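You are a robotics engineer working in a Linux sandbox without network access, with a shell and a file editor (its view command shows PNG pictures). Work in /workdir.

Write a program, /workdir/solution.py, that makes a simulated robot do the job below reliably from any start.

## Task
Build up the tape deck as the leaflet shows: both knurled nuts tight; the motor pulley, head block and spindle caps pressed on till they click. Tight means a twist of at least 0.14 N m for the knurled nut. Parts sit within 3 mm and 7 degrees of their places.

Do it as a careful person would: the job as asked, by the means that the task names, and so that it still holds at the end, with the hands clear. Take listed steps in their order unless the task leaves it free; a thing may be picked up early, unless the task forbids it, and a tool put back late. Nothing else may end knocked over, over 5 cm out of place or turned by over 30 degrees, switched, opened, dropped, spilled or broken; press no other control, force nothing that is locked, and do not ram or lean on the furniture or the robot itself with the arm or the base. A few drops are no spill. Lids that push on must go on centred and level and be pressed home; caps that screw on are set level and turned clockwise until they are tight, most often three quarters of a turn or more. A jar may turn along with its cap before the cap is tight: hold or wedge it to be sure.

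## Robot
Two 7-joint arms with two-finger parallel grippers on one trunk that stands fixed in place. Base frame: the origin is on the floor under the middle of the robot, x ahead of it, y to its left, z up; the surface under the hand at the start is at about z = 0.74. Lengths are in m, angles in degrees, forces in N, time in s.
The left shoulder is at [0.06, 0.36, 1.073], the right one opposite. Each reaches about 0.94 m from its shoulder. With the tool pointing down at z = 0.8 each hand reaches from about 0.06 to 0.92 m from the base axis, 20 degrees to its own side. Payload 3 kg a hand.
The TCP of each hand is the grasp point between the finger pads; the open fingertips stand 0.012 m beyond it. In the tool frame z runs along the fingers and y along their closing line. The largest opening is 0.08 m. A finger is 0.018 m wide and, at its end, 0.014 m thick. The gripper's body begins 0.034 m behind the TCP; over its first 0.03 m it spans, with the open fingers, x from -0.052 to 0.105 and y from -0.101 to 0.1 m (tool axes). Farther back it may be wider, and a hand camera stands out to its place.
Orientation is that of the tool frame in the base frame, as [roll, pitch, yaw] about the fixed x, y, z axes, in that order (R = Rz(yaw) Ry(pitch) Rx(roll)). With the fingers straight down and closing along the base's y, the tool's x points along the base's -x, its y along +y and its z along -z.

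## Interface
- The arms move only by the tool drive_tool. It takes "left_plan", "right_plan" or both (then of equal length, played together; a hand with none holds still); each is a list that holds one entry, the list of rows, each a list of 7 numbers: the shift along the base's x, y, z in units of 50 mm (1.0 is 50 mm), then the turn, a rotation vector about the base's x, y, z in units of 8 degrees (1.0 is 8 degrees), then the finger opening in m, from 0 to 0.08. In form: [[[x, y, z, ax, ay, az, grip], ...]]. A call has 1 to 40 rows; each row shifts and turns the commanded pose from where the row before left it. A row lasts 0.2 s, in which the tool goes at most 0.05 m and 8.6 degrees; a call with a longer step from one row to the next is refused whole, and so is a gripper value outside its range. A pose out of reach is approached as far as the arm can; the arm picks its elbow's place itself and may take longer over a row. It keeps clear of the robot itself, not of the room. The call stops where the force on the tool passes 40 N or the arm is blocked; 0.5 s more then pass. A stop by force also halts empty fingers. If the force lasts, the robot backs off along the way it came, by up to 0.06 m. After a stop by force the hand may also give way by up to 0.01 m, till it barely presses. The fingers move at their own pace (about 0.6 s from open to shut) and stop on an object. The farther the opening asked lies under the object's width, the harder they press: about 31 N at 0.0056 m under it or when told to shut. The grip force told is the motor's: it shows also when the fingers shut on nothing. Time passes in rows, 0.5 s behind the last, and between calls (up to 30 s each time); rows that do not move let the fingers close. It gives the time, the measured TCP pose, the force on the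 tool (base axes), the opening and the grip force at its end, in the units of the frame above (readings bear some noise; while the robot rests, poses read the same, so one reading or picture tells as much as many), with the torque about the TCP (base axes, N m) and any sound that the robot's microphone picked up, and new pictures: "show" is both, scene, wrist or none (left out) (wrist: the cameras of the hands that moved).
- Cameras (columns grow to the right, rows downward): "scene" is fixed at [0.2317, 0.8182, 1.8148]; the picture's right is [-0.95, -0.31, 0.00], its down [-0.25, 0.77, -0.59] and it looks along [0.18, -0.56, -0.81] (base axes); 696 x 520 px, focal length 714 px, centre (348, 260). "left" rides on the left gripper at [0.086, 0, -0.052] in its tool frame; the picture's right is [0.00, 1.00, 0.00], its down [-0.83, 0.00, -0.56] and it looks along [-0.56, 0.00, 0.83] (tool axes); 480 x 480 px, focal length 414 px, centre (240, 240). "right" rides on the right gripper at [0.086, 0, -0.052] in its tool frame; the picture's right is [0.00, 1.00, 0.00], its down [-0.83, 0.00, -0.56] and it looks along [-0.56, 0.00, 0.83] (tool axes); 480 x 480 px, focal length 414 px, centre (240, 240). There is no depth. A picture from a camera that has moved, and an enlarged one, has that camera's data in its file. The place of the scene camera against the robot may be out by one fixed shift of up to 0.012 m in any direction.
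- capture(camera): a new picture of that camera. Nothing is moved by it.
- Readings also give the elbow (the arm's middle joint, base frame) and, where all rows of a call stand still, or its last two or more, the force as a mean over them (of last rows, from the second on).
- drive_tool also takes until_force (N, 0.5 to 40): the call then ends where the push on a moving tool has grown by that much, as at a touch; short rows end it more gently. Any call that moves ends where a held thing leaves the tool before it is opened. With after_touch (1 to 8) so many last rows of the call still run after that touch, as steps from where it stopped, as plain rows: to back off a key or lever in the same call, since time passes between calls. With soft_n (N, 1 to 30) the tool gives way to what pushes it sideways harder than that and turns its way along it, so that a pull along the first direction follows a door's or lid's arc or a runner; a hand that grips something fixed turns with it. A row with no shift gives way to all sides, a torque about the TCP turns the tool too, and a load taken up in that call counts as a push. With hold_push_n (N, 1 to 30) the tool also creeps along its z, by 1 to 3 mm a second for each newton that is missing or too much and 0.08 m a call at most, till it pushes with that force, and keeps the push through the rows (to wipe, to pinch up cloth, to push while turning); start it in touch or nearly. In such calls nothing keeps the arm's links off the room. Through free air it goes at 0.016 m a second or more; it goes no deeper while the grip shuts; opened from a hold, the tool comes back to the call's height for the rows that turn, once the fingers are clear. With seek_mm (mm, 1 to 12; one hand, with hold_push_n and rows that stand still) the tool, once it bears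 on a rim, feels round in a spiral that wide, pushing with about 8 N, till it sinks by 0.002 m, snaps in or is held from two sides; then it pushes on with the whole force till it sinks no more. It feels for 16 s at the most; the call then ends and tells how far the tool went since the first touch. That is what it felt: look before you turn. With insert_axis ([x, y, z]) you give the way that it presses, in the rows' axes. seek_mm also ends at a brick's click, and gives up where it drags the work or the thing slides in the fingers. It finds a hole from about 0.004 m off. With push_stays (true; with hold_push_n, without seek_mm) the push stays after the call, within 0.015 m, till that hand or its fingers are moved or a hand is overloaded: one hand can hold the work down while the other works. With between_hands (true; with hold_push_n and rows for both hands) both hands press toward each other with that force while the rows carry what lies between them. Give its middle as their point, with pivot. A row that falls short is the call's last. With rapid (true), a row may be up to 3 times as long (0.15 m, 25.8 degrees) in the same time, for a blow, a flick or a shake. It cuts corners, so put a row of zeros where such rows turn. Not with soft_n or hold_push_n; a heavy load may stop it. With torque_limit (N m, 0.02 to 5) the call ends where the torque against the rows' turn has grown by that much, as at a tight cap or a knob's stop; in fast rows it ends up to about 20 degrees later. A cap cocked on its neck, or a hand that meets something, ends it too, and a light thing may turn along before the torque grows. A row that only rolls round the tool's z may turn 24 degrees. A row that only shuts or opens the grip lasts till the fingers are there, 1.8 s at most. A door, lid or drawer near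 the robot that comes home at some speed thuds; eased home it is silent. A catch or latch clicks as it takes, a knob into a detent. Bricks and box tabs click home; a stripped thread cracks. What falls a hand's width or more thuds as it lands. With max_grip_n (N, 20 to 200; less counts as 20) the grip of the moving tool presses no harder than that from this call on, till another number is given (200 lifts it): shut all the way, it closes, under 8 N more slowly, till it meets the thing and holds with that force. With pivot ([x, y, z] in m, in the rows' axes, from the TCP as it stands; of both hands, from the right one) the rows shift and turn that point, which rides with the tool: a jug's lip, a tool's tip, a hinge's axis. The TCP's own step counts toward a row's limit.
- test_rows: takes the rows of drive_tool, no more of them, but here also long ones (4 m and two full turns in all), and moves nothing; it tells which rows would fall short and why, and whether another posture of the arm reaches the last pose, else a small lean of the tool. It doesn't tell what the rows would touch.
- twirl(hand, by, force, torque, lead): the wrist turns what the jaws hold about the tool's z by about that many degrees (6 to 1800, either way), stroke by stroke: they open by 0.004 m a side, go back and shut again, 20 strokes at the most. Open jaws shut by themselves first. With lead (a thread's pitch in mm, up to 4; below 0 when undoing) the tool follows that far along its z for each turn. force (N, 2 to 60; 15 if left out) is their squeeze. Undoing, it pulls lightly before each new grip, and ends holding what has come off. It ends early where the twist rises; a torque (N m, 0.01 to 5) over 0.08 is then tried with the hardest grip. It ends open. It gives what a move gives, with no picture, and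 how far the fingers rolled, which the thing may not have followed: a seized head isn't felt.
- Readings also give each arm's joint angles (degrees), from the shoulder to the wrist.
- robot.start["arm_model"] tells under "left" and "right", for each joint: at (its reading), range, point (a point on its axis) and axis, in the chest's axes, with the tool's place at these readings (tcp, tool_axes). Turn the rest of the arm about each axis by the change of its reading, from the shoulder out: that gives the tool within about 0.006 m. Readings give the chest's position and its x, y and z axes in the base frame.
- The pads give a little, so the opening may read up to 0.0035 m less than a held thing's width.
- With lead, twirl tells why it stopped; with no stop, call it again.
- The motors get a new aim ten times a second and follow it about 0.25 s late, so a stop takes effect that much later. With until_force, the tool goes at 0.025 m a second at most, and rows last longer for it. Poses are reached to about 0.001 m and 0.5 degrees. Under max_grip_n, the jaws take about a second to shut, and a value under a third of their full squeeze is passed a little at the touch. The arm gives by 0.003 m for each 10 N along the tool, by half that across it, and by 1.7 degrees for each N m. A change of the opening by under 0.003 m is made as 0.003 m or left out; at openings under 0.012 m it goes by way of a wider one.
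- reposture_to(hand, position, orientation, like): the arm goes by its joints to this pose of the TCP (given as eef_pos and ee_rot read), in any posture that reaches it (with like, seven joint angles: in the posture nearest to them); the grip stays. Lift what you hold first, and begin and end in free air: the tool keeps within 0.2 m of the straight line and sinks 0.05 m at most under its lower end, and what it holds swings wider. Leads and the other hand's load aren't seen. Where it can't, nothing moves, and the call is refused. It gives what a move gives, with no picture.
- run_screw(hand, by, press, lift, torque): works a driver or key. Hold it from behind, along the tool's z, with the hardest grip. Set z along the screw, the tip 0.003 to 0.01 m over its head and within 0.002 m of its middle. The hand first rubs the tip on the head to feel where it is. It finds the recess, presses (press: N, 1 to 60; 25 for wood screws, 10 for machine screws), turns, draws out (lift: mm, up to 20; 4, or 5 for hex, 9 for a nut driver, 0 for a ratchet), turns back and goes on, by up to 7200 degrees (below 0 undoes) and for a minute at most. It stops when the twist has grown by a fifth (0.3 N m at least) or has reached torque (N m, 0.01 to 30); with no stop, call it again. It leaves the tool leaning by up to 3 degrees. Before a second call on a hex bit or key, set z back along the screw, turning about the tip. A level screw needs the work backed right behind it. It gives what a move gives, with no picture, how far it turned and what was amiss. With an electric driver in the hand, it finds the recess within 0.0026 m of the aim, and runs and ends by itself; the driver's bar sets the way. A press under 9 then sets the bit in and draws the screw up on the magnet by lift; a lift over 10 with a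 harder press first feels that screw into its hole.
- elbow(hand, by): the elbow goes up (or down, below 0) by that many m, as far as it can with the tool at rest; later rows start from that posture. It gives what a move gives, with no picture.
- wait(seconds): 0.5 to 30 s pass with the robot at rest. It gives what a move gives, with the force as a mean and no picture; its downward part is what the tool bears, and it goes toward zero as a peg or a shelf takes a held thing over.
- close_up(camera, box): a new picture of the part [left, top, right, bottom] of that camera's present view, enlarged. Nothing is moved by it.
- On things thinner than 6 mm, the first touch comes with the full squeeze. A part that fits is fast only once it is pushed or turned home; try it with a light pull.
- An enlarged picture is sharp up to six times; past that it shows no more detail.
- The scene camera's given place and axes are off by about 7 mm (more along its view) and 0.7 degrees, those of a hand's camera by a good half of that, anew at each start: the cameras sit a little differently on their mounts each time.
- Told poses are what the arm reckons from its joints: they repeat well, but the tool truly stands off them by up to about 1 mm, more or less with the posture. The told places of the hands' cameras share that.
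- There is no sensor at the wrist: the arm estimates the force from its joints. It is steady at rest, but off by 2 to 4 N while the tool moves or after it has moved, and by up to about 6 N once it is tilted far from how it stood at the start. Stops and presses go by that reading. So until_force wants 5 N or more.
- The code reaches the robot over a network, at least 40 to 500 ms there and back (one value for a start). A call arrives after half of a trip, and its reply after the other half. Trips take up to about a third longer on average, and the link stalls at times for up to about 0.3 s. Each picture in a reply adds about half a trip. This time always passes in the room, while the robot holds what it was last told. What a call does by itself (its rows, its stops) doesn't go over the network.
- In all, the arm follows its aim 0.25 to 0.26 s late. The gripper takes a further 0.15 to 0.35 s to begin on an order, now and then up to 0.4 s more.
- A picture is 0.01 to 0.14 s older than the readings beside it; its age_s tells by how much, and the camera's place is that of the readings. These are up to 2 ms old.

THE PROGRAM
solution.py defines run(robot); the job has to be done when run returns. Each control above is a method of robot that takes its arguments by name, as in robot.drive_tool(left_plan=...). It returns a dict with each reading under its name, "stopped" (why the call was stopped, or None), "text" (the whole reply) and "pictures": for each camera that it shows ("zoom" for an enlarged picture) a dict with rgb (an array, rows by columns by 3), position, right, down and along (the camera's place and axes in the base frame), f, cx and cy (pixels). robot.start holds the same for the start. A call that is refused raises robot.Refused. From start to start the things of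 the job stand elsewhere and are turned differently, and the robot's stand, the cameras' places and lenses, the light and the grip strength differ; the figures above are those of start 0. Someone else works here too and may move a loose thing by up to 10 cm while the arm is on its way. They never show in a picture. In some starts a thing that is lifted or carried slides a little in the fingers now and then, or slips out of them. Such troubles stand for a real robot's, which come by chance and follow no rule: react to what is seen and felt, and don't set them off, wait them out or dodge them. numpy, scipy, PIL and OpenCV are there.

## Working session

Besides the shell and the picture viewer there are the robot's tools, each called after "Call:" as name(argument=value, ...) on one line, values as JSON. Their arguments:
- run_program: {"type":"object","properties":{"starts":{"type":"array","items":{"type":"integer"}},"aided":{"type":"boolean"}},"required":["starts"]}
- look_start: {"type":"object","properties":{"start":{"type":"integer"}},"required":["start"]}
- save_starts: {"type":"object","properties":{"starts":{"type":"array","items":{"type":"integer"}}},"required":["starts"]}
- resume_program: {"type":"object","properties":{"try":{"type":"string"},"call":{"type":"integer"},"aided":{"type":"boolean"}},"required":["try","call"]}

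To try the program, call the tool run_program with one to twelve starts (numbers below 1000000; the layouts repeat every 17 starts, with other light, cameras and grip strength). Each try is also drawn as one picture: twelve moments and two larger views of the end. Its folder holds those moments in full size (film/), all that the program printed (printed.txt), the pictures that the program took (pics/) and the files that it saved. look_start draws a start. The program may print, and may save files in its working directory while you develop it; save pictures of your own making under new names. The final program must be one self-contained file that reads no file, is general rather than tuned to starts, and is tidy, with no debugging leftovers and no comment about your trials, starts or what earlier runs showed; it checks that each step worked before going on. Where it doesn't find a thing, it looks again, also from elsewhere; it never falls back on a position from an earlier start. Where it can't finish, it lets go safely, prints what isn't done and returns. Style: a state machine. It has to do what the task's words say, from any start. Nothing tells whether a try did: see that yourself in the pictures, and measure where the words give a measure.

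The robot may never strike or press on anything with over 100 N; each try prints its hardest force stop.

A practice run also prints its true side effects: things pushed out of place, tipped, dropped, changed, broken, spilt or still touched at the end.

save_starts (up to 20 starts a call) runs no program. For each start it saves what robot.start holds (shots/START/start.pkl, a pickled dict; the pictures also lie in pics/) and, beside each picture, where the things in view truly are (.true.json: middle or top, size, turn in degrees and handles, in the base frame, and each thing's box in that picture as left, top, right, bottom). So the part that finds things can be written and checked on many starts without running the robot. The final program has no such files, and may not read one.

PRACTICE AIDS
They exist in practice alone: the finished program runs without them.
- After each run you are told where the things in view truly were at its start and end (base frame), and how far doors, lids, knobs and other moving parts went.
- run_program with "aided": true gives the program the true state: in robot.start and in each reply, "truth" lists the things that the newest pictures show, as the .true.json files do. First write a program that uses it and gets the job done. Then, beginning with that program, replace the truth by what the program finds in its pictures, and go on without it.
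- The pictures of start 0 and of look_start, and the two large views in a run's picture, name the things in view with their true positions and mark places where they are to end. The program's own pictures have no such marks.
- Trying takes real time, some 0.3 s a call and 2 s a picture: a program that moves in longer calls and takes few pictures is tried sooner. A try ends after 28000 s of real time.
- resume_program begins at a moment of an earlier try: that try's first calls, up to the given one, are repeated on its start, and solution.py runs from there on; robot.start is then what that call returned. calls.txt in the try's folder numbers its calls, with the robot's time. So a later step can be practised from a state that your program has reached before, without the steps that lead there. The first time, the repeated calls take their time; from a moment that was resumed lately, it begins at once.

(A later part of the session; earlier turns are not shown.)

```bash
cd /workdir && ls -la . src data && wc -l src/*.py
```

```text
.:
total 172
drwxr-xr-x 10 agent agent 4096 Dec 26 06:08 .
drwxr-xr-x 22 root  root  4096 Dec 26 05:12 ..
drwxr-xr-x  2 agent agent 4096 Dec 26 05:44 __pycache__
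-rw-r--r--  1 agent agent 1620 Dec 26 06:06 a.txt
-rw-r--r--  1 agent agent 1468 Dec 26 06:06 b.txt
drwxr-xr-x  2 agent agent 4096 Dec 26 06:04 data
-rw-r--r--  1 agent agent 4307 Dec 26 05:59 dev.py
-rw-r--r--  1 agent agent 4233 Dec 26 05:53 dims.py
-rw-r--r--  1 agent agent 1554 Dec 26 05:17 ex.py
-rw-r--r--  1 agent agent  558 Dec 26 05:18 mont.py
drwxr-xr-x  2 agent agent 4096 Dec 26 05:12 pics
drwxr-xr-x 27 agent agent 4096 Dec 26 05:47 runs
drwxr-xr-x 19 agent agent 4096 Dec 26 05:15 shots
-rw-r--r--  1 agent agent 1795 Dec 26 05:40 solution.py
drwxr-xr-x  2 agent agent 4096 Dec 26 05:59 src
drwxr-xr-x  3 agent agent 4096 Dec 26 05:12 start0
-rw-r--r--  1 agent agent 1308 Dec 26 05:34 t1.py
-rw-r--r--  1 agent agent 1562 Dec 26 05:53 t10.py
-rw-r--r--  1 agent agent  407 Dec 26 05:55 t11.py
-rw-r--r--  1 agent agent  885 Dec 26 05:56 t12.py
-rw-r--r--  1 agent agent 1074 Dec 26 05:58 t13.py
-rw-r--r--  1 agent agent 1791 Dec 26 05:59 t14.py
-rw-r--r--  1 agent agent  323 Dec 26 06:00 t15.py
-rw-r--r--  1 agent agent  685 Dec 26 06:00 t16.py
-rw-r--r--  1 agent agent 2031 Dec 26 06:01 t17.py
-rw-r--r--  1 agent agent 1464 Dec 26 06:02 t18.py
-rw-r--r--  1 agent agent 1713 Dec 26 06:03 t19.py
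-rw-r--r--  1 agent agent 2005 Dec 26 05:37 t2.py
-rw-r--r--  1 agent agent 1898 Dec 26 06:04 t20.py
-rw-r--r--  1 agent agent 1093 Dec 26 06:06 t21.py
-rw-r--r--  1 agent agent  858 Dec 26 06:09 t22.py
-rw-r--r--  1 agent agent 1483 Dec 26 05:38 t3.py
-rw-r--r--  1 agent agent  373 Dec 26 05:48 t4.py
-rw-r--r--  1 agent agent  314 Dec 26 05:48 t5.py
-rw-r--r--  1 agent agent  368 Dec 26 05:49 t6.py
-rw-r--r--  1 agent agent 1148 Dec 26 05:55 t7.py
-rw-r--r--  1 agent agent  347 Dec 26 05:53 t8.py
-rw-r--r--  1 agent agent  736 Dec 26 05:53 t9.py
-rw-r--r--  1 agent agent  482 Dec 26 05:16 truths.py
drwxr-xr-x  2 agent agent 4096 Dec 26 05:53 v

data:
total 264
drwxr-xr-x  2 agent agent   4096 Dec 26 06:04 .
drwxr-xr-x 10 agent agent   4096 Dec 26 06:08 ..
lrwxrwxrwx  1 agent agent     36 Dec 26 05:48 L0.pkl -> /workdir/runs/010_start17/survey.pkl
lrwxrwxrwx  1 agent agent     36 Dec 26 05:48 L1.pkl -> /workdir/runs/010_start18/survey.pkl
lrwxrwxrwx  1 agent agent     36 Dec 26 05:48 L10.pkl -> /workdir/runs/012_start27/survey.pkl
lrwxrwxrwx  1 agent agent     36 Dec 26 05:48 L11.pkl -> /workdir/runs/012_start28/survey.pkl
lrwxrwxrwx  1 agent agent     36 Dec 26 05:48 L12.pkl -> /workdir/runs/012_start29/survey.pkl
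lrwxrwxrwx  1 agent agent     36 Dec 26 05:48 L13.pkl -> /workdir/runs/012_start30/survey.pkl
lrwxrwxrwx  1 agent agent     36 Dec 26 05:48 L14.pkl -> /workdir/runs/012_start31/survey.pkl
lrwxrwxrwx  1 agent agent     36 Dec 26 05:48 L15.pkl -> /workdir/runs/012_start32/survey.pkl
lrwxrwxrwx  1 agent agent     36 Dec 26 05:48 L16.pkl -> /workdir/runs/012_start33/survey.pkl
lrwxrwxrwx  1 agent agent     36 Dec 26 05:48 L2.pkl -> /workdir/runs/010_start19/survey.pkl
lrwxrwxrwx  1 agent agent     36 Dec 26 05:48 L3.pkl -> /workdir/runs/011_start20/survey.pkl
lrwxrwxrwx  1 agent agent     36 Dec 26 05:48 L4.pkl -> /workdir/runs/011_start21/survey.pkl
lrwxrwxrwx  1 agent agent     36 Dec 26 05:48 L5.pkl -> /workdir/runs/011_start22/survey.pkl
lrwxrwxrwx  1 agent agent     36 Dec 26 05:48 L6.pkl -> /workdir/runs/011_start23/survey.pkl
lrwxrwxrwx  1 agent agent     36 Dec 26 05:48 L7.pkl -> /workdir/runs/011_start24/survey.pkl
lrwxrwxrwx  1 agent agent     36 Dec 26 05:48 L8.pkl -> /workdir/runs/011_start25/survey.pkl
lrwxrwxrwx  1 agent agent     36 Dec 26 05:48 L9.pkl -> /workdir/runs/011_start26/survey.pkl
-rw-r--r--  1 agent agent   5664 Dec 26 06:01 boards.pkl
-rw-r--r--  1 agent agent   8611 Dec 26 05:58 calib.pkl
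-rw-r--r--  1 agent agent 144066 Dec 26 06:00 colours.pkl
-rw-r--r--  1 agent agent  11326 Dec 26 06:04 fix.pkl
-rw-r--r--  1 agent agent  78408 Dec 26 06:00 labels.pkl

src:
total 72
drwxr-xr-x  2 agent agent  4096 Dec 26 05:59 .
drwxr-xr-x 10 agent agent  4096 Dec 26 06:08 ..
-rw-r--r--  1 agent agent  2606 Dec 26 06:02 a_geom.py
-rw-r--r--  1 agent agent  9984 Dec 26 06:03 b_shape.py
-rw-r--r--  1 agent agent  8615 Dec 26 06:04 c_models.py
-rw-r--r--  1 agent agent  9956 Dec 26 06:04 d_fit.py
-rw-r--r--  1 agent agent 13450 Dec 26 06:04 e_search.py
-rw-r--r--  1 agent agent  7798 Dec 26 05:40 g_arm.py
   98 src/a_geom.py
  185 src/b_shape.py
  178 src/c_models.py
  210 src/d_fit.py
  264 src/e_search.py
  175 src/g_arm.py
 1110 total
```

```bash
cd /workdir && cat src/a_geom.py src/b_shape.py src/c_models.py
```

```text
"""Builds up the tape deck with a two-armed robot.

The hand cameras fit models of the deck and its parts to picture edges. A state machine takes
the parts in the leaflet's order: find, stand upright if need be, pick, fit on, fasten, check.
"""
from dataclasses import dataclass, field
from enum import Enum, auto
from functools import cache, cached_property, partial
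from itertools import product

import cv2
import numpy as np
from scipy.optimize import least_squares
from scipy.spatial.transform import Rotation

MM = 1e-3
DEG = np.pi / 180
X, Y, Z = np.eye(3)
HANDS = ("left", "right")


# ---------------------------------------------------------------- geometry

def unit(v):
    v = np.asarray(v, float)
    return v / np.maximum(np.linalg.norm(v, axis=-1, keepdims=True), 1e-12)


def turn(vector):
    """Rotation matrix of a rotation vector."""
    return cv2.Rodrigues(np.asarray(vector, float))[0]


def turn_vector(matrix):
    return Rotation.from_matrix(matrix).as_rotvec()


def turn_between(a, b):
    """The shortest rotation that takes direction a to direction b."""
    axis = np.cross(a, b)
    size = np.linalg.norm(axis)
    if size < 1e-9:
        axis = unit(np.cross(a, X if abs(a[0]) < 0.9 else Y))
        return np.eye(3) if a @ b > 0 else turn(axis * np.pi)
    return turn(axis / size * np.arctan2(size, a @ b))


def angle_between(a, b):
    return float(np.arccos(np.clip(unit(a) @ unit(b), -1, 1)))


def wrap(angle):
    return (angle + np.pi) % (2 * np.pi) - np.pi


def frame(rotation=None, place=(0, 0, 0)):
    pose = np.eye(4)
    if rotation is not None:
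        pose[:3, :3] = rotation
    pose[:3, 3] = place
    return pose


def invert(pose):
    return frame(pose[:3, :3].T, -pose[:3, :3].T @ pose[:3, 3])


def apply(pose, points):
    return np.asarray(points, float) @ pose[:3, :3].T + pose[:3, 3]


def shifted(pose, by):
    return frame(pose[:3, :3], pose[:3, 3] + by)


def nudged(pose, twist):
    """The pose shifted by twist[:3] and turned about its own origin by twist[3:]."""
    return frame(turn(twist[3:]) @ pose[:3, :3], pose[:3, 3] + twist[:3])


def twist_between(start, end):
    return np.r_[end[:3, 3] - start[:3, 3], turn_vector(end[:3, :3] @ start[:3, :3].T)]


def tilt_of(pose):
    return angle_between(pose[:3, 2], Z)


def yaw_of(pose):
    return float(np.arctan2(pose[1, 0], pose[0, 0]))


def spread(low, high, step):
    """Middles of equal pieces, none longer than step, between low and high."""
    count = max(1, int(np.ceil(abs(high - low) / step - 1e-9)))
    return low + (high - low) * (np.arange(count) + 0.5) / count


# ---------------------------------------------------------------- shapes

class Shape:
    """A rigid thing as its edges, its coloured skin and the solids that hide what lies behind.

    Shapes are put together from sizes in mm and answer in m.
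    """

    def __init__(self, step):
        self.step = step
        self.edges = np.zeros((0, 14))   # point, tangent, two face normals, rounding, length
        self.walls = np.zeros((0, 7))    # axis point, radius, normal (outward, upward), length
        self.skin = np.zeros((0, 6))     # point, normal
        self.colours = np.zeros(0, "U8")
        self.tubes = np.zeros((0, 6))    # x, y, outer radius, inner radius, bottom, top
        self.boxes = np.zeros((0, 6))    # low corner, high corner

    def _add_edges(self, points, tangent, first, second, length, rounding=0.0):
        rows = np.zeros((len(points), 14))
        rows[:, 0:3], rows[:, 3:6] = np.asarray(points) * MM, tangent
        rows[:, 6:9], rows[:, 9:12] = first, second
        rows[:, 12], rows[:, 13] = rounding * MM, length * MM
        self.edges = np.vstack([self.edges, rows])

    def _add_skin(self, points, normals, colour):
        rows = np.zeros((len(points), 6))
        rows[:, :3], rows[:, 3:] = np.asarray(points) * MM, normals
        self.skin = np.vstack([self.skin, rows])
        self.colours = np.r_[self.colours, [colour] * len(rows)]

    def _around(self, radius, step, least):
        angles = spread(0, 2 * np.pi, min(step / max(radius, 1e-6), 2 * np.pi / least))
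        return np.c_[np.cos(angles), np.sin(angles), np.zeros(len(angles))]

    def ring(self, middle, radius, first=(0, 1), second=(0, 1), weight=1.0):
        """A level circular edge; the two face normals are given as (outward, upward)."""
        out = self._around(radius, self.step, 14)
        self._add_edges(np.array(middle) + radius * out, np.cross(Z, out),
                        first[0] * out + first[1] * Z, second[0] * out + second[1] * Z,
                        weight * 2 * np.pi * radius / len(out))
        return self

    def line(self, start, end, first, second, rounding=0.0):
        """A straight edge between two faces; a rounded one is given by its core line."""
        start, end = np.array(start, float), np.array(end, float)
        length = np.linalg.norm(end - start)
        along = spread(0, 1, self.step / length)[:, None]
        self._add_edges(start + along * (end - start), unit(end - start), first, second,
                        length / len(along), rounding)
        return self

    def loop(self, corners, normal):
        """A closed figure drawn on a face."""
        for start, end in zip(corners, corners[1:] + corners[:1]):
            self.line(start, end, normal, normal)
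        return self

    def patch(self, low, high, normal, colour):
        """A flat coloured rectangle."""
        axes = [spread(a, b, 2 * self.step) for a, b in zip(low, high)]
        self._add_skin(np.stack(np.meshgrid(*axes), -1).reshape(-1, 3), normal, colour)
        return self

    def lathe(self, profile, at=(0, 0, 0), bore=0.0):
        """A round body. Its profile, (radius, height, colour onward), runs out, up and back in."""
        at = np.array(at, float)
        corners = np.array([corner[:2] for corner in profile], float)
        sides = np.diff(corners, axis=0)
        lengths = np.linalg.norm(sides, axis=1)
        normals = np.c_[sides[:, 1], -sides[:, 0]] / lengths[:, None]
        for i, (radius, height) in enumerate(corners):
            before, after = max(i - 1, 0), min(i, len(sides) - 1)
            if radius > 0:
                crowded = min(lengths[before], lengths[after]) < 1.2
                self.ring(at + height * Z, radius, normals[before], normals[after],
                          0.6 if crowded else 1.0)
        for i, (side, length, normal) in enumerate(zip(sides, lengths, normals)):
            if normal[0] > 0.3:
                spots = corners[i] + spread(0, 1, 0.7 * self.step / length)[:, None] * side
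                rows = [(*(at + h * Z) * MM, r * MM, *normal, length / len(spots) * MM)
                        for r, h in spots]
                self.walls = np.vstack([self.walls, rows])
                tube = (at[0], at[1], corners[i:i + 2, 0].min() - 0.15, bore,
                        at[2] + corners[i, 1] + 0.02, at[2] + corners[i + 1, 1] - 0.02)
                self.tubes = np.vstack([self.tubes, np.array(tube) * MM])
            if len(profile[i]) > 2 and length > 1.2:
                for radius, height in corners[i] + spread(0, 1, 2 * self.step / length)[:, None] * side:
                    out = self._around(radius, 2 * self.step, 6)
                    self._add_skin(at + radius * out + height * Z,
                                   normal[0] * out + normal[1] * Z, profile[i][2])
        return self

    def prism(self, corners, bottom, top, upright_edges=True):
        """The edges of an upright prism over anticlockwise corners."""
        corners = np.c_[np.array(corners, float), np.zeros(len(corners))]
        ends = np.roll(corners, -1, axis=0)
        normals = unit(np.cross(ends - corners, Z))
        for i, (start, end) in enumerate(zip(corners, ends)):
            self.line(start + top * Z, end + top * Z, normals[i], Z)
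            if bottom < top:
                self.line(start + bottom * Z, end + bottom * Z, normals[i], -Z)
                if upright_edges:
                    self.line(start + bottom * Z, start + top * Z, normals[i - 1], normals[i])
        return self

    def block(self, low, high, rounding=0.0, colour=None):
        """A box with sharp or rounded edges."""
        low, high = np.array(low, float), np.array(high, float)
        core, axes = np.array([low + rounding, high - rounding]), np.eye(3)
        for a, b, c in ((0, 1, 2), (1, 2, 0), (2, 0, 1)):
            for i, j in ((0, 0), (0, 1), (1, 0), (1, 1)):
                start = core[i, b] * axes[b] + core[j, c] * axes[c]
                self.line(start + core[0, a] * axes[a], start + core[1, a] * axes[a],
                          (2 * i - 1) * axes[b], (2 * j - 1) * axes[c], rounding)
            for side, face in ((-1, low), (1, high)) if colour else ():
                corners = core.copy()
                corners[:, a] = face[a]
                self.patch(corners[0], corners[1], side * axes[a], colour)
        return self.solid(low + 0.3 * rounding, high - 0.3 * rounding)

    def solid(self, low, high):
        """A box that only hides things."""
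        self.boxes = np.vstack([self.boxes, np.r_[np.array(low) + 0.1, np.array(high) - 0.1] * MM])
        return self

    @cached_property
    def hulls(self):
        """The corners of each solid."""
        around = self._around(1, 1, 12)
        return [np.array(list(product(*box.reshape(2, 3).T))) for box in self.boxes] + [
            np.vstack([(x, y, z) + radius * around for z in (bottom, top)])
            for x, y, radius, _, bottom, top in self.tubes]

    def hides(self, points, eye):
        """Which of the points lie behind this shape, seen from the eye."""
        rays = eye - points
        rays = np.where(np.abs(rays) < 1e-9, 1e-9, rays)
        hidden = np.zeros(len(points), bool)
        if len(self.tubes):
            x, y, outer, inner, bottom, top = self.tubes.T
            ends = (bottom - points[:, 2:]) / rays[:, 2:], (top - points[:, 2:]) / rays[:, 2:]
            near, far = np.maximum(np.minimum(*ends), 0), np.minimum(np.maximum(*ends), 1)
            dx, dy, rx, ry = points[:, :1] - x, points[:, 1:2] - y, rays[:, :1], rays[:, 1:2]
            closest = np.minimum(np.maximum(-(dx * rx + dy * ry) / (rx * rx + ry * ry), near), far)
            at_closest, at_near, at_far = (np.hypot(dx + t * rx, dy + t * ry)
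                                           for t in (closest, near, far))
            hidden |= ((near < far) & (at_closest < outer)
                       & (np.maximum(at_near, at_far) > inner)).any(1)
        if len(self.boxes):
            ends = [(corner - points[:, None]) / rays[:, None]
                    for corner in (self.boxes[:, :3], self.boxes[:, 3:])]
            near, far = np.minimum(*ends).max(2), np.maximum(*ends).min(2)
            hidden |= (np.maximum(near, 0) < np.minimum(far, 1)).any(1)
        return hidden

    def outline(self, eye):
        """Points, tangents and lengths of the edges and silhouettes that the eye sees."""
        edges = self.edges
        sight = unit(eye - edges[:, :3])
        first, second = ((sight * edges[:, k:k + 3]).sum(1) > 0.03 for k in (6, 9))
        shown = np.where(edges[:, 12] > 0, first != second, first | second)
        edges, sight = edges[shown], sight[shown]
        outward = unit(np.cross(edges[:, 3:6], sight))
        outward *= np.sign((outward * (edges[:, 6:9] + edges[:, 9:12])).sum(1))[:, None]
        rows = [np.c_[edges[:, :3] + edges[:, 12:13] * outward, edges[:, 3:6], edges[:, 13]]]
        offset = eye - self.walls[:, :3]
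        radius, out, up, length = self.walls[:, 3:].T
        cosine = (radius - up * offset[:, 2] / out) / np.maximum(np.hypot(*offset[:, :2].T), 1e-9)
        for side in (-1, 1):
            angle = np.arctan2(offset[:, 1], offset[:, 0]) + side * np.arccos(np.clip(cosine, -1, 1))
            radial = np.c_[np.cos(angle), np.sin(angle), np.zeros(len(angle))]
            rows.append(np.c_[self.walls[:, :3] + radius[:, None] * radial,
                              out[:, None] * Z - up[:, None] * radial, length][np.abs(cosine) < 1])
        rows = np.vstack(rows)
        rows = rows[~self.hides(rows[:, :3], eye)]
        return rows[:, :3], rows[:, 3:6], rows[:, 6]

    def surface(self, eye):
        """Points and colours of the skin that faces the eye."""
        facing = (unit(eye - self.skin[:, :3]) * self.skin[:, 3:]).sum(1) > 0.25
        points, colours = self.skin[facing, :3], self.colours[facing]
        shown = ~self.hides(points, eye)
        return points[shown], colours[shown]


# ---------------------------------------------------------------- the things, measured in mm

# The camera on its nominal mount, in the tool frame.
CAMERA = frame(np.c_[Y, unit((-0.8269, 0, -0.5623)), unit((-0.5623, 0, 0.8269))], (0.086, 0, -0.052))


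def finger_poses(tool, opening):
    """Frames in the middle of both gripping faces; the second finger is the first, mirrored."""
    return (tool @ frame(None, (0, opening / 2, 0)),
            tool @ frame(np.diag([1.0, -1.0, 1.0]), (0, -opening / 2, 0)))


FINGER_SHADE = Shape(1).solid((-10.5, -2, -7), (10.5, 15.5, 13)).solid((-12, 5, -40), (12, 28, -4))

# The deck's frame lies in the middle of its foot; y points to the reels.
DECK_TOP = 36.0
PINS = {  # x, y, radius and height of the post, height of the pin
    "flywheel": (22, -39, 6, 2, 28), "idler": (22, 7.2, 6, 4, 26), "motor": (22, 33.4, 7, 3, 15),
    "stud 1": (-86, -47, 7, 22, 38), "stud 2": (86, -47, 7, 22, 38),
    "guide 1": (-113, -2, 6, 27, 48), "guide 2": (113, -2, 6, 27, 48),
    "reel 1": (-84, 53, 8, 18, 54), "reel 2": (84, 53, 8, 18, 54),
}


def pin_profile(foot, tip, radius=2.45):
    return [(radius, foot, "steel"), (radius, tip - 0.85), (radius - 0.85, tip), (0, tip)]


def deck_shape():
    shape = Shape(2.0).prism([(-125.6, -84.2), (125.6, -84.2), (125.6, 84.2), (-125.6, 84.2)],
                             DECK_TOP, DECK_TOP)
    shape.edges[:, 13] *= 0.4
    for name, (x, y, radius, post, tip) in PINS.items():
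        if name.startswith("stud"):
            angles = np.arange(6) * np.pi / 3 + np.pi / 2
            shape.prism(np.c_[x + radius * np.cos(angles), y + radius * np.sin(angles)],
                        DECK_TOP, DECK_TOP + post)
            shape.tubes = np.vstack([shape.tubes, np.array(
                [x, y, 0.84 * radius, 0, DECK_TOP + 0.02, DECK_TOP + post - 0.02]) * MM])
            shape.lathe(pin_profile(post, tip), (x, y, DECK_TOP))
        else:
            shape.lathe([(radius, 0, "brass"), (radius, post, "brass")] + pin_profile(post, tip),
                        (x, y, DECK_TOP))
    for x, y in ((119.2, 76.8), (-119.2, 76.8), (119.2, -76.8), (-119.2, -76.8), (5, 50.9), (39, 50.9)):
        shape.ring((x, y, DECK_TOP + 0.2), 2.4)
    return shape.solid((-127, -85, 0), (127, 85, DECK_TOP - 0.2))


DECK = deck_shape()


def head_block_shape():
    shape = Shape(1.2).block((-18, -9, 0), (18, 9, 21.3), 1.5, "black")
    shape.line((-17, 9, 10.4), (17, 9, 10.4), Y, Y)
    for side in (-1, 1):
        shape.line((18 * side, -8, 10.4), (18 * side, 8, 10.4), side * X, side * X)
        shape.block((9 * side - 5.5, -12.9, 4.7), (9 * side + 5.5, -8, 16.8), 0.8, "steel")
        shape.ring((11 * side, 0, 0), 2.6, (0, -1), (0, -1))
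    shape.loop([(-15.3, -7.3, 21.3), (15.3, -7.3, 21.3), (15.3, -3.8, 21.3), (-15.3, -3.8, 21.3)], Z)
    shape.colours[(shape.skin[:, 5] > 0.9) & (np.abs(shape.skin[:, 1] + 5.5 * MM) < 2 * MM)] = "yellow"
    return shape


PLATE_TOP = 5.0
PINCH_PIN, HEAD_PINS = (22, -8), ((-43, 11), (-21, 11))


def plate_shape():
    corners = [(92.2 * sx + 5.8 * np.cos(angle), 16.2 * sy + 5.8 * np.sin(angle))
               for k, (sx, sy) in enumerate(((1, 1), (-1, 1), (-1, -1), (1, -1)))
               for angle in (k + np.linspace(0, 1, 4)) * np.pi / 2]
    shape = Shape(2.0).prism(corners, 0, PLATE_TOP, upright_edges=False)
    shape.solid((-97, -21.7, 0), (97, 21.7, PLATE_TOP))
    shape.patch((-96, -22, PLATE_TOP), (96, 22, PLATE_TOP), Z, "blue")
    for x, y, radius in ((-86, 0, 2.8), (86, 0, 2.8), (22, 8, 5.6)):
        shape.ring((x, y, PLATE_TOP), radius)
    shape.lathe(pin_profile(0, 21), (*PINCH_PIN, PLATE_TOP))
    for pin in HEAD_PINS:
        shape.lathe(pin_profile(0, 9, 1.9), (*pin, PLATE_TOP))
    return shape


@dataclass(eq=False)
class Kind:
    """A kind of part. Its frame lies in the middle of its foot as it is to stand on the deck."""
    name: str
    shape: Shape
    height: float
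    grips: tuple            # where the fingers can take it: (lowest, highest z, width), in mm
    round: bool = True
    reversible: bool = False

    @property
    def middle(self):
        return self.height / 2 * MM * Z

    @cached_property
    def radius(self):
        return float(np.linalg.norm(self.shape.edges[:, :2], axis=1).max())


def turned_part(name, step, grips, profile, reversible=False):
    shape = Shape(step).lathe([(2.7, 0.9), *profile], bore=profile[-1][0])
    return Kind(name, shape, profile[-1][1], grips, reversible=reversible)


PULLEY = turned_part("motor pulley", 0.8, ((14.5, 24, 12), (0, 13, 16)), [
    (3.3, 0, "brass"), (7.4, 0), (7.9, 0.5, "brass"), (7.9, 13), (6, 14.2, "brass"), (6, 23.4),
    (5.4, 24, "brass"), (0, 24)])
FLYWHEEL = turned_part("flywheel", 1.5, ((16, 46, 10), (0, 14, 55)), [
    (3.7, 0, "brass"), (27.3, 0, "brass"), (27.3, 14.2, "brass"), (21.7, 14.2, "brass"),
    (11.8, 14.2, "brass"), (4.9, 14.2, "steel"), (4.9, 28.3, "steel"), (4.9, 45), (3.9, 46, "steel"), (0, 46)])
IDLER = turned_part("idler wheel", 1.2, ((10, 20, 14), (0, 9, 34)), [
    (3.7, 0, "steel"), (11.5, 0, "black"), (16.2, 0), (17.2, 1, "black"), (17.2, 7.8), (16.2, 8.8, "black"),
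    (11.5, 8.8, "steel"), (6.9, 8.8, "steel"), (6.9, 19.5), (6.4, 20, "steel"), (2.6, 20)])
NUT = turned_part("knurled nut", 0.8, ((5, 14, 18),), [
    (3.2, 0, "steel"), (5.5, 0, "steel"), (5.5, 5, "steel"), (9, 5, "steel"), (9, 14, "steel"), (2.5, 14)])
PINCH = turned_part("pinch roller", 0.9, ((0, 18, 20),), [
    (3.7, 0), (4.6, 0, "black"), (9.4, 0), (10.1, 0.7, "black"), (10.1, 17.3), (9.4, 18, "black"),
    (4.6, 18, "brass"), (2.6, 18)], reversible=True)
GUIDE = turned_part("guide roller", 0.8, ((0, 18, 15.5),), [
    (3.7, 0, "white"), (7.8, 0, "white"), (7.8, 4.5), (6.6, 5.5, "white"), (6.6, 12.5), (7.8, 13.5, "white"),
    (7.8, 18, "white"), (3, 18)], reversible=True)
REEL = turned_part("reel table", 1.5, ((13.5, 26, 14), (0, 12, 49)), [
    (3.7, 0, "white"), (24.6, 0, "white"), (24.6, 12, "white"), (22.6, 12.5, "green"), (10.8, 12.5, "white"),
    (6.9, 12, "white"), (6.9, 25.8, "white"), (2.6, 25.8)])
CAP = turned_part("spindle cap", 0.8, ((0, 13, 15),), [
    (3.5, 0, "red"), (7.5, 0, "red"), (7.5, 9.4, "red"), (7.5, 12.9, "red"), (4.1, 16, "red"), (0, 16)])
HEAD = Kind("head block", head_block_shape(), 21.3, ((0, 21, 36),), round=False)
PLATE = Kind("head plate", plate_shape(), 5, ((0, 5, 44),), round=False)
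SMALL_KINDS = (PULLEY, FLYWHEEL, IDLER, NUT, PINCH, GUIDE, REEL, CAP, HEAD)


def board_shape(pegs, bars=()):
    shape = Shape(3.0).block((-155, -85, 0), (155, 85, BOARD_TOP), colour="wood")
    shape.step = 1.0
    for peg in pegs:
        shape.lathe([(1.8, 0, "wood"), (1.8, 7, "wood"), (0, 7)], (*peg, BOARD_TOP))
    for x in bars:
        shape.block((x - 5, 0, BOARD_TOP), (x + 5, 70, BOARD_TOP + 12), colour="wood")
    return shape


BOARD_TOP = 10.0
BOARDS = (board_shape([(-45, -45), (10, -45), (65, -45), (120, -45), (135, 35)]),
          board_shape([(-115, -45), (-55, -45), (110, -45)], (-60, 60)))


def leaflet_shape():
    """The leaflet's frame lies in the middle of its foot line; its printed face looks along -x."""
    shape = Shape(4.0).patch((0, -212, 0), (0, 212, 312), -X, "white").solid((0.5, -212, 0), (90, 212, 312))
    for height, half_width in ((0, 210), (7, 203), (93, 203)):
        shape.line((0, -half_width, height), (0, half_width, height), -X, -X)
    for y in (-210, -203, 203, 210):
        shape.line((0, y, 0), (0, y, 200), -X, -X)
    return shape


LEAFLET, LEAFLET_LEAN = leaflet_shape(), frame(turn(32 * DEG * Y))

# Other things on the bench, known only so that the hands keep off them.
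TIN = Kind("putty tin", Shape(1.5).lathe([(20, 0, "steel"), (20, 34, "red"), (0, 34)]), 34, ())
BOTTLE = Kind("bottle", Shape(2.0).lathe(
    [(16, 0, "blue"), (16, 12, "white"), (16, 42, "blue"), (16, 56, "blue"), (9, 66, "white"),
     (9, 84, "white"), (0, 84)]), 84, ())
BRUSH = Kind("brush", Shape(2.0).block((-40, -15, 0), (40, 15, 38), 3, "wood"), 38, (), round=False)
BYSTANDERS = (TIN, BOTTLE, BRUSH)

# Ranges of log(red / green), log(green / blue) and brightness under the lights that occur.
COLOURS = {
    "black": ((0.03, 0.32), (0.03, 0.34), (0, 95)), "blue": ((-0.8, 0.05), (-0.6, -0.03), (20, 255)),
    "brass": ((0.12, 0.6), (0.58, 2.0), (20, 255)), "green": ((-0.4, -0.02), (0.2, 0.5), (40, 200)),
    "red": ((0.55, 3.0), (-0.1, 0.7), (15, 255)), "steel": ((-0.06, 0.22), (-0.06, 0.26), (50, 255)),
    "white": ((-0.06, 0.24), (-0.06, 0.32), (110, 255)), "yellow": ((0.0, 0.22), (0.42, 1.5), (90, 255)),
    "wood": ((0.15, 0.45), (0.28, 0.7), (60, 255)),
}
```

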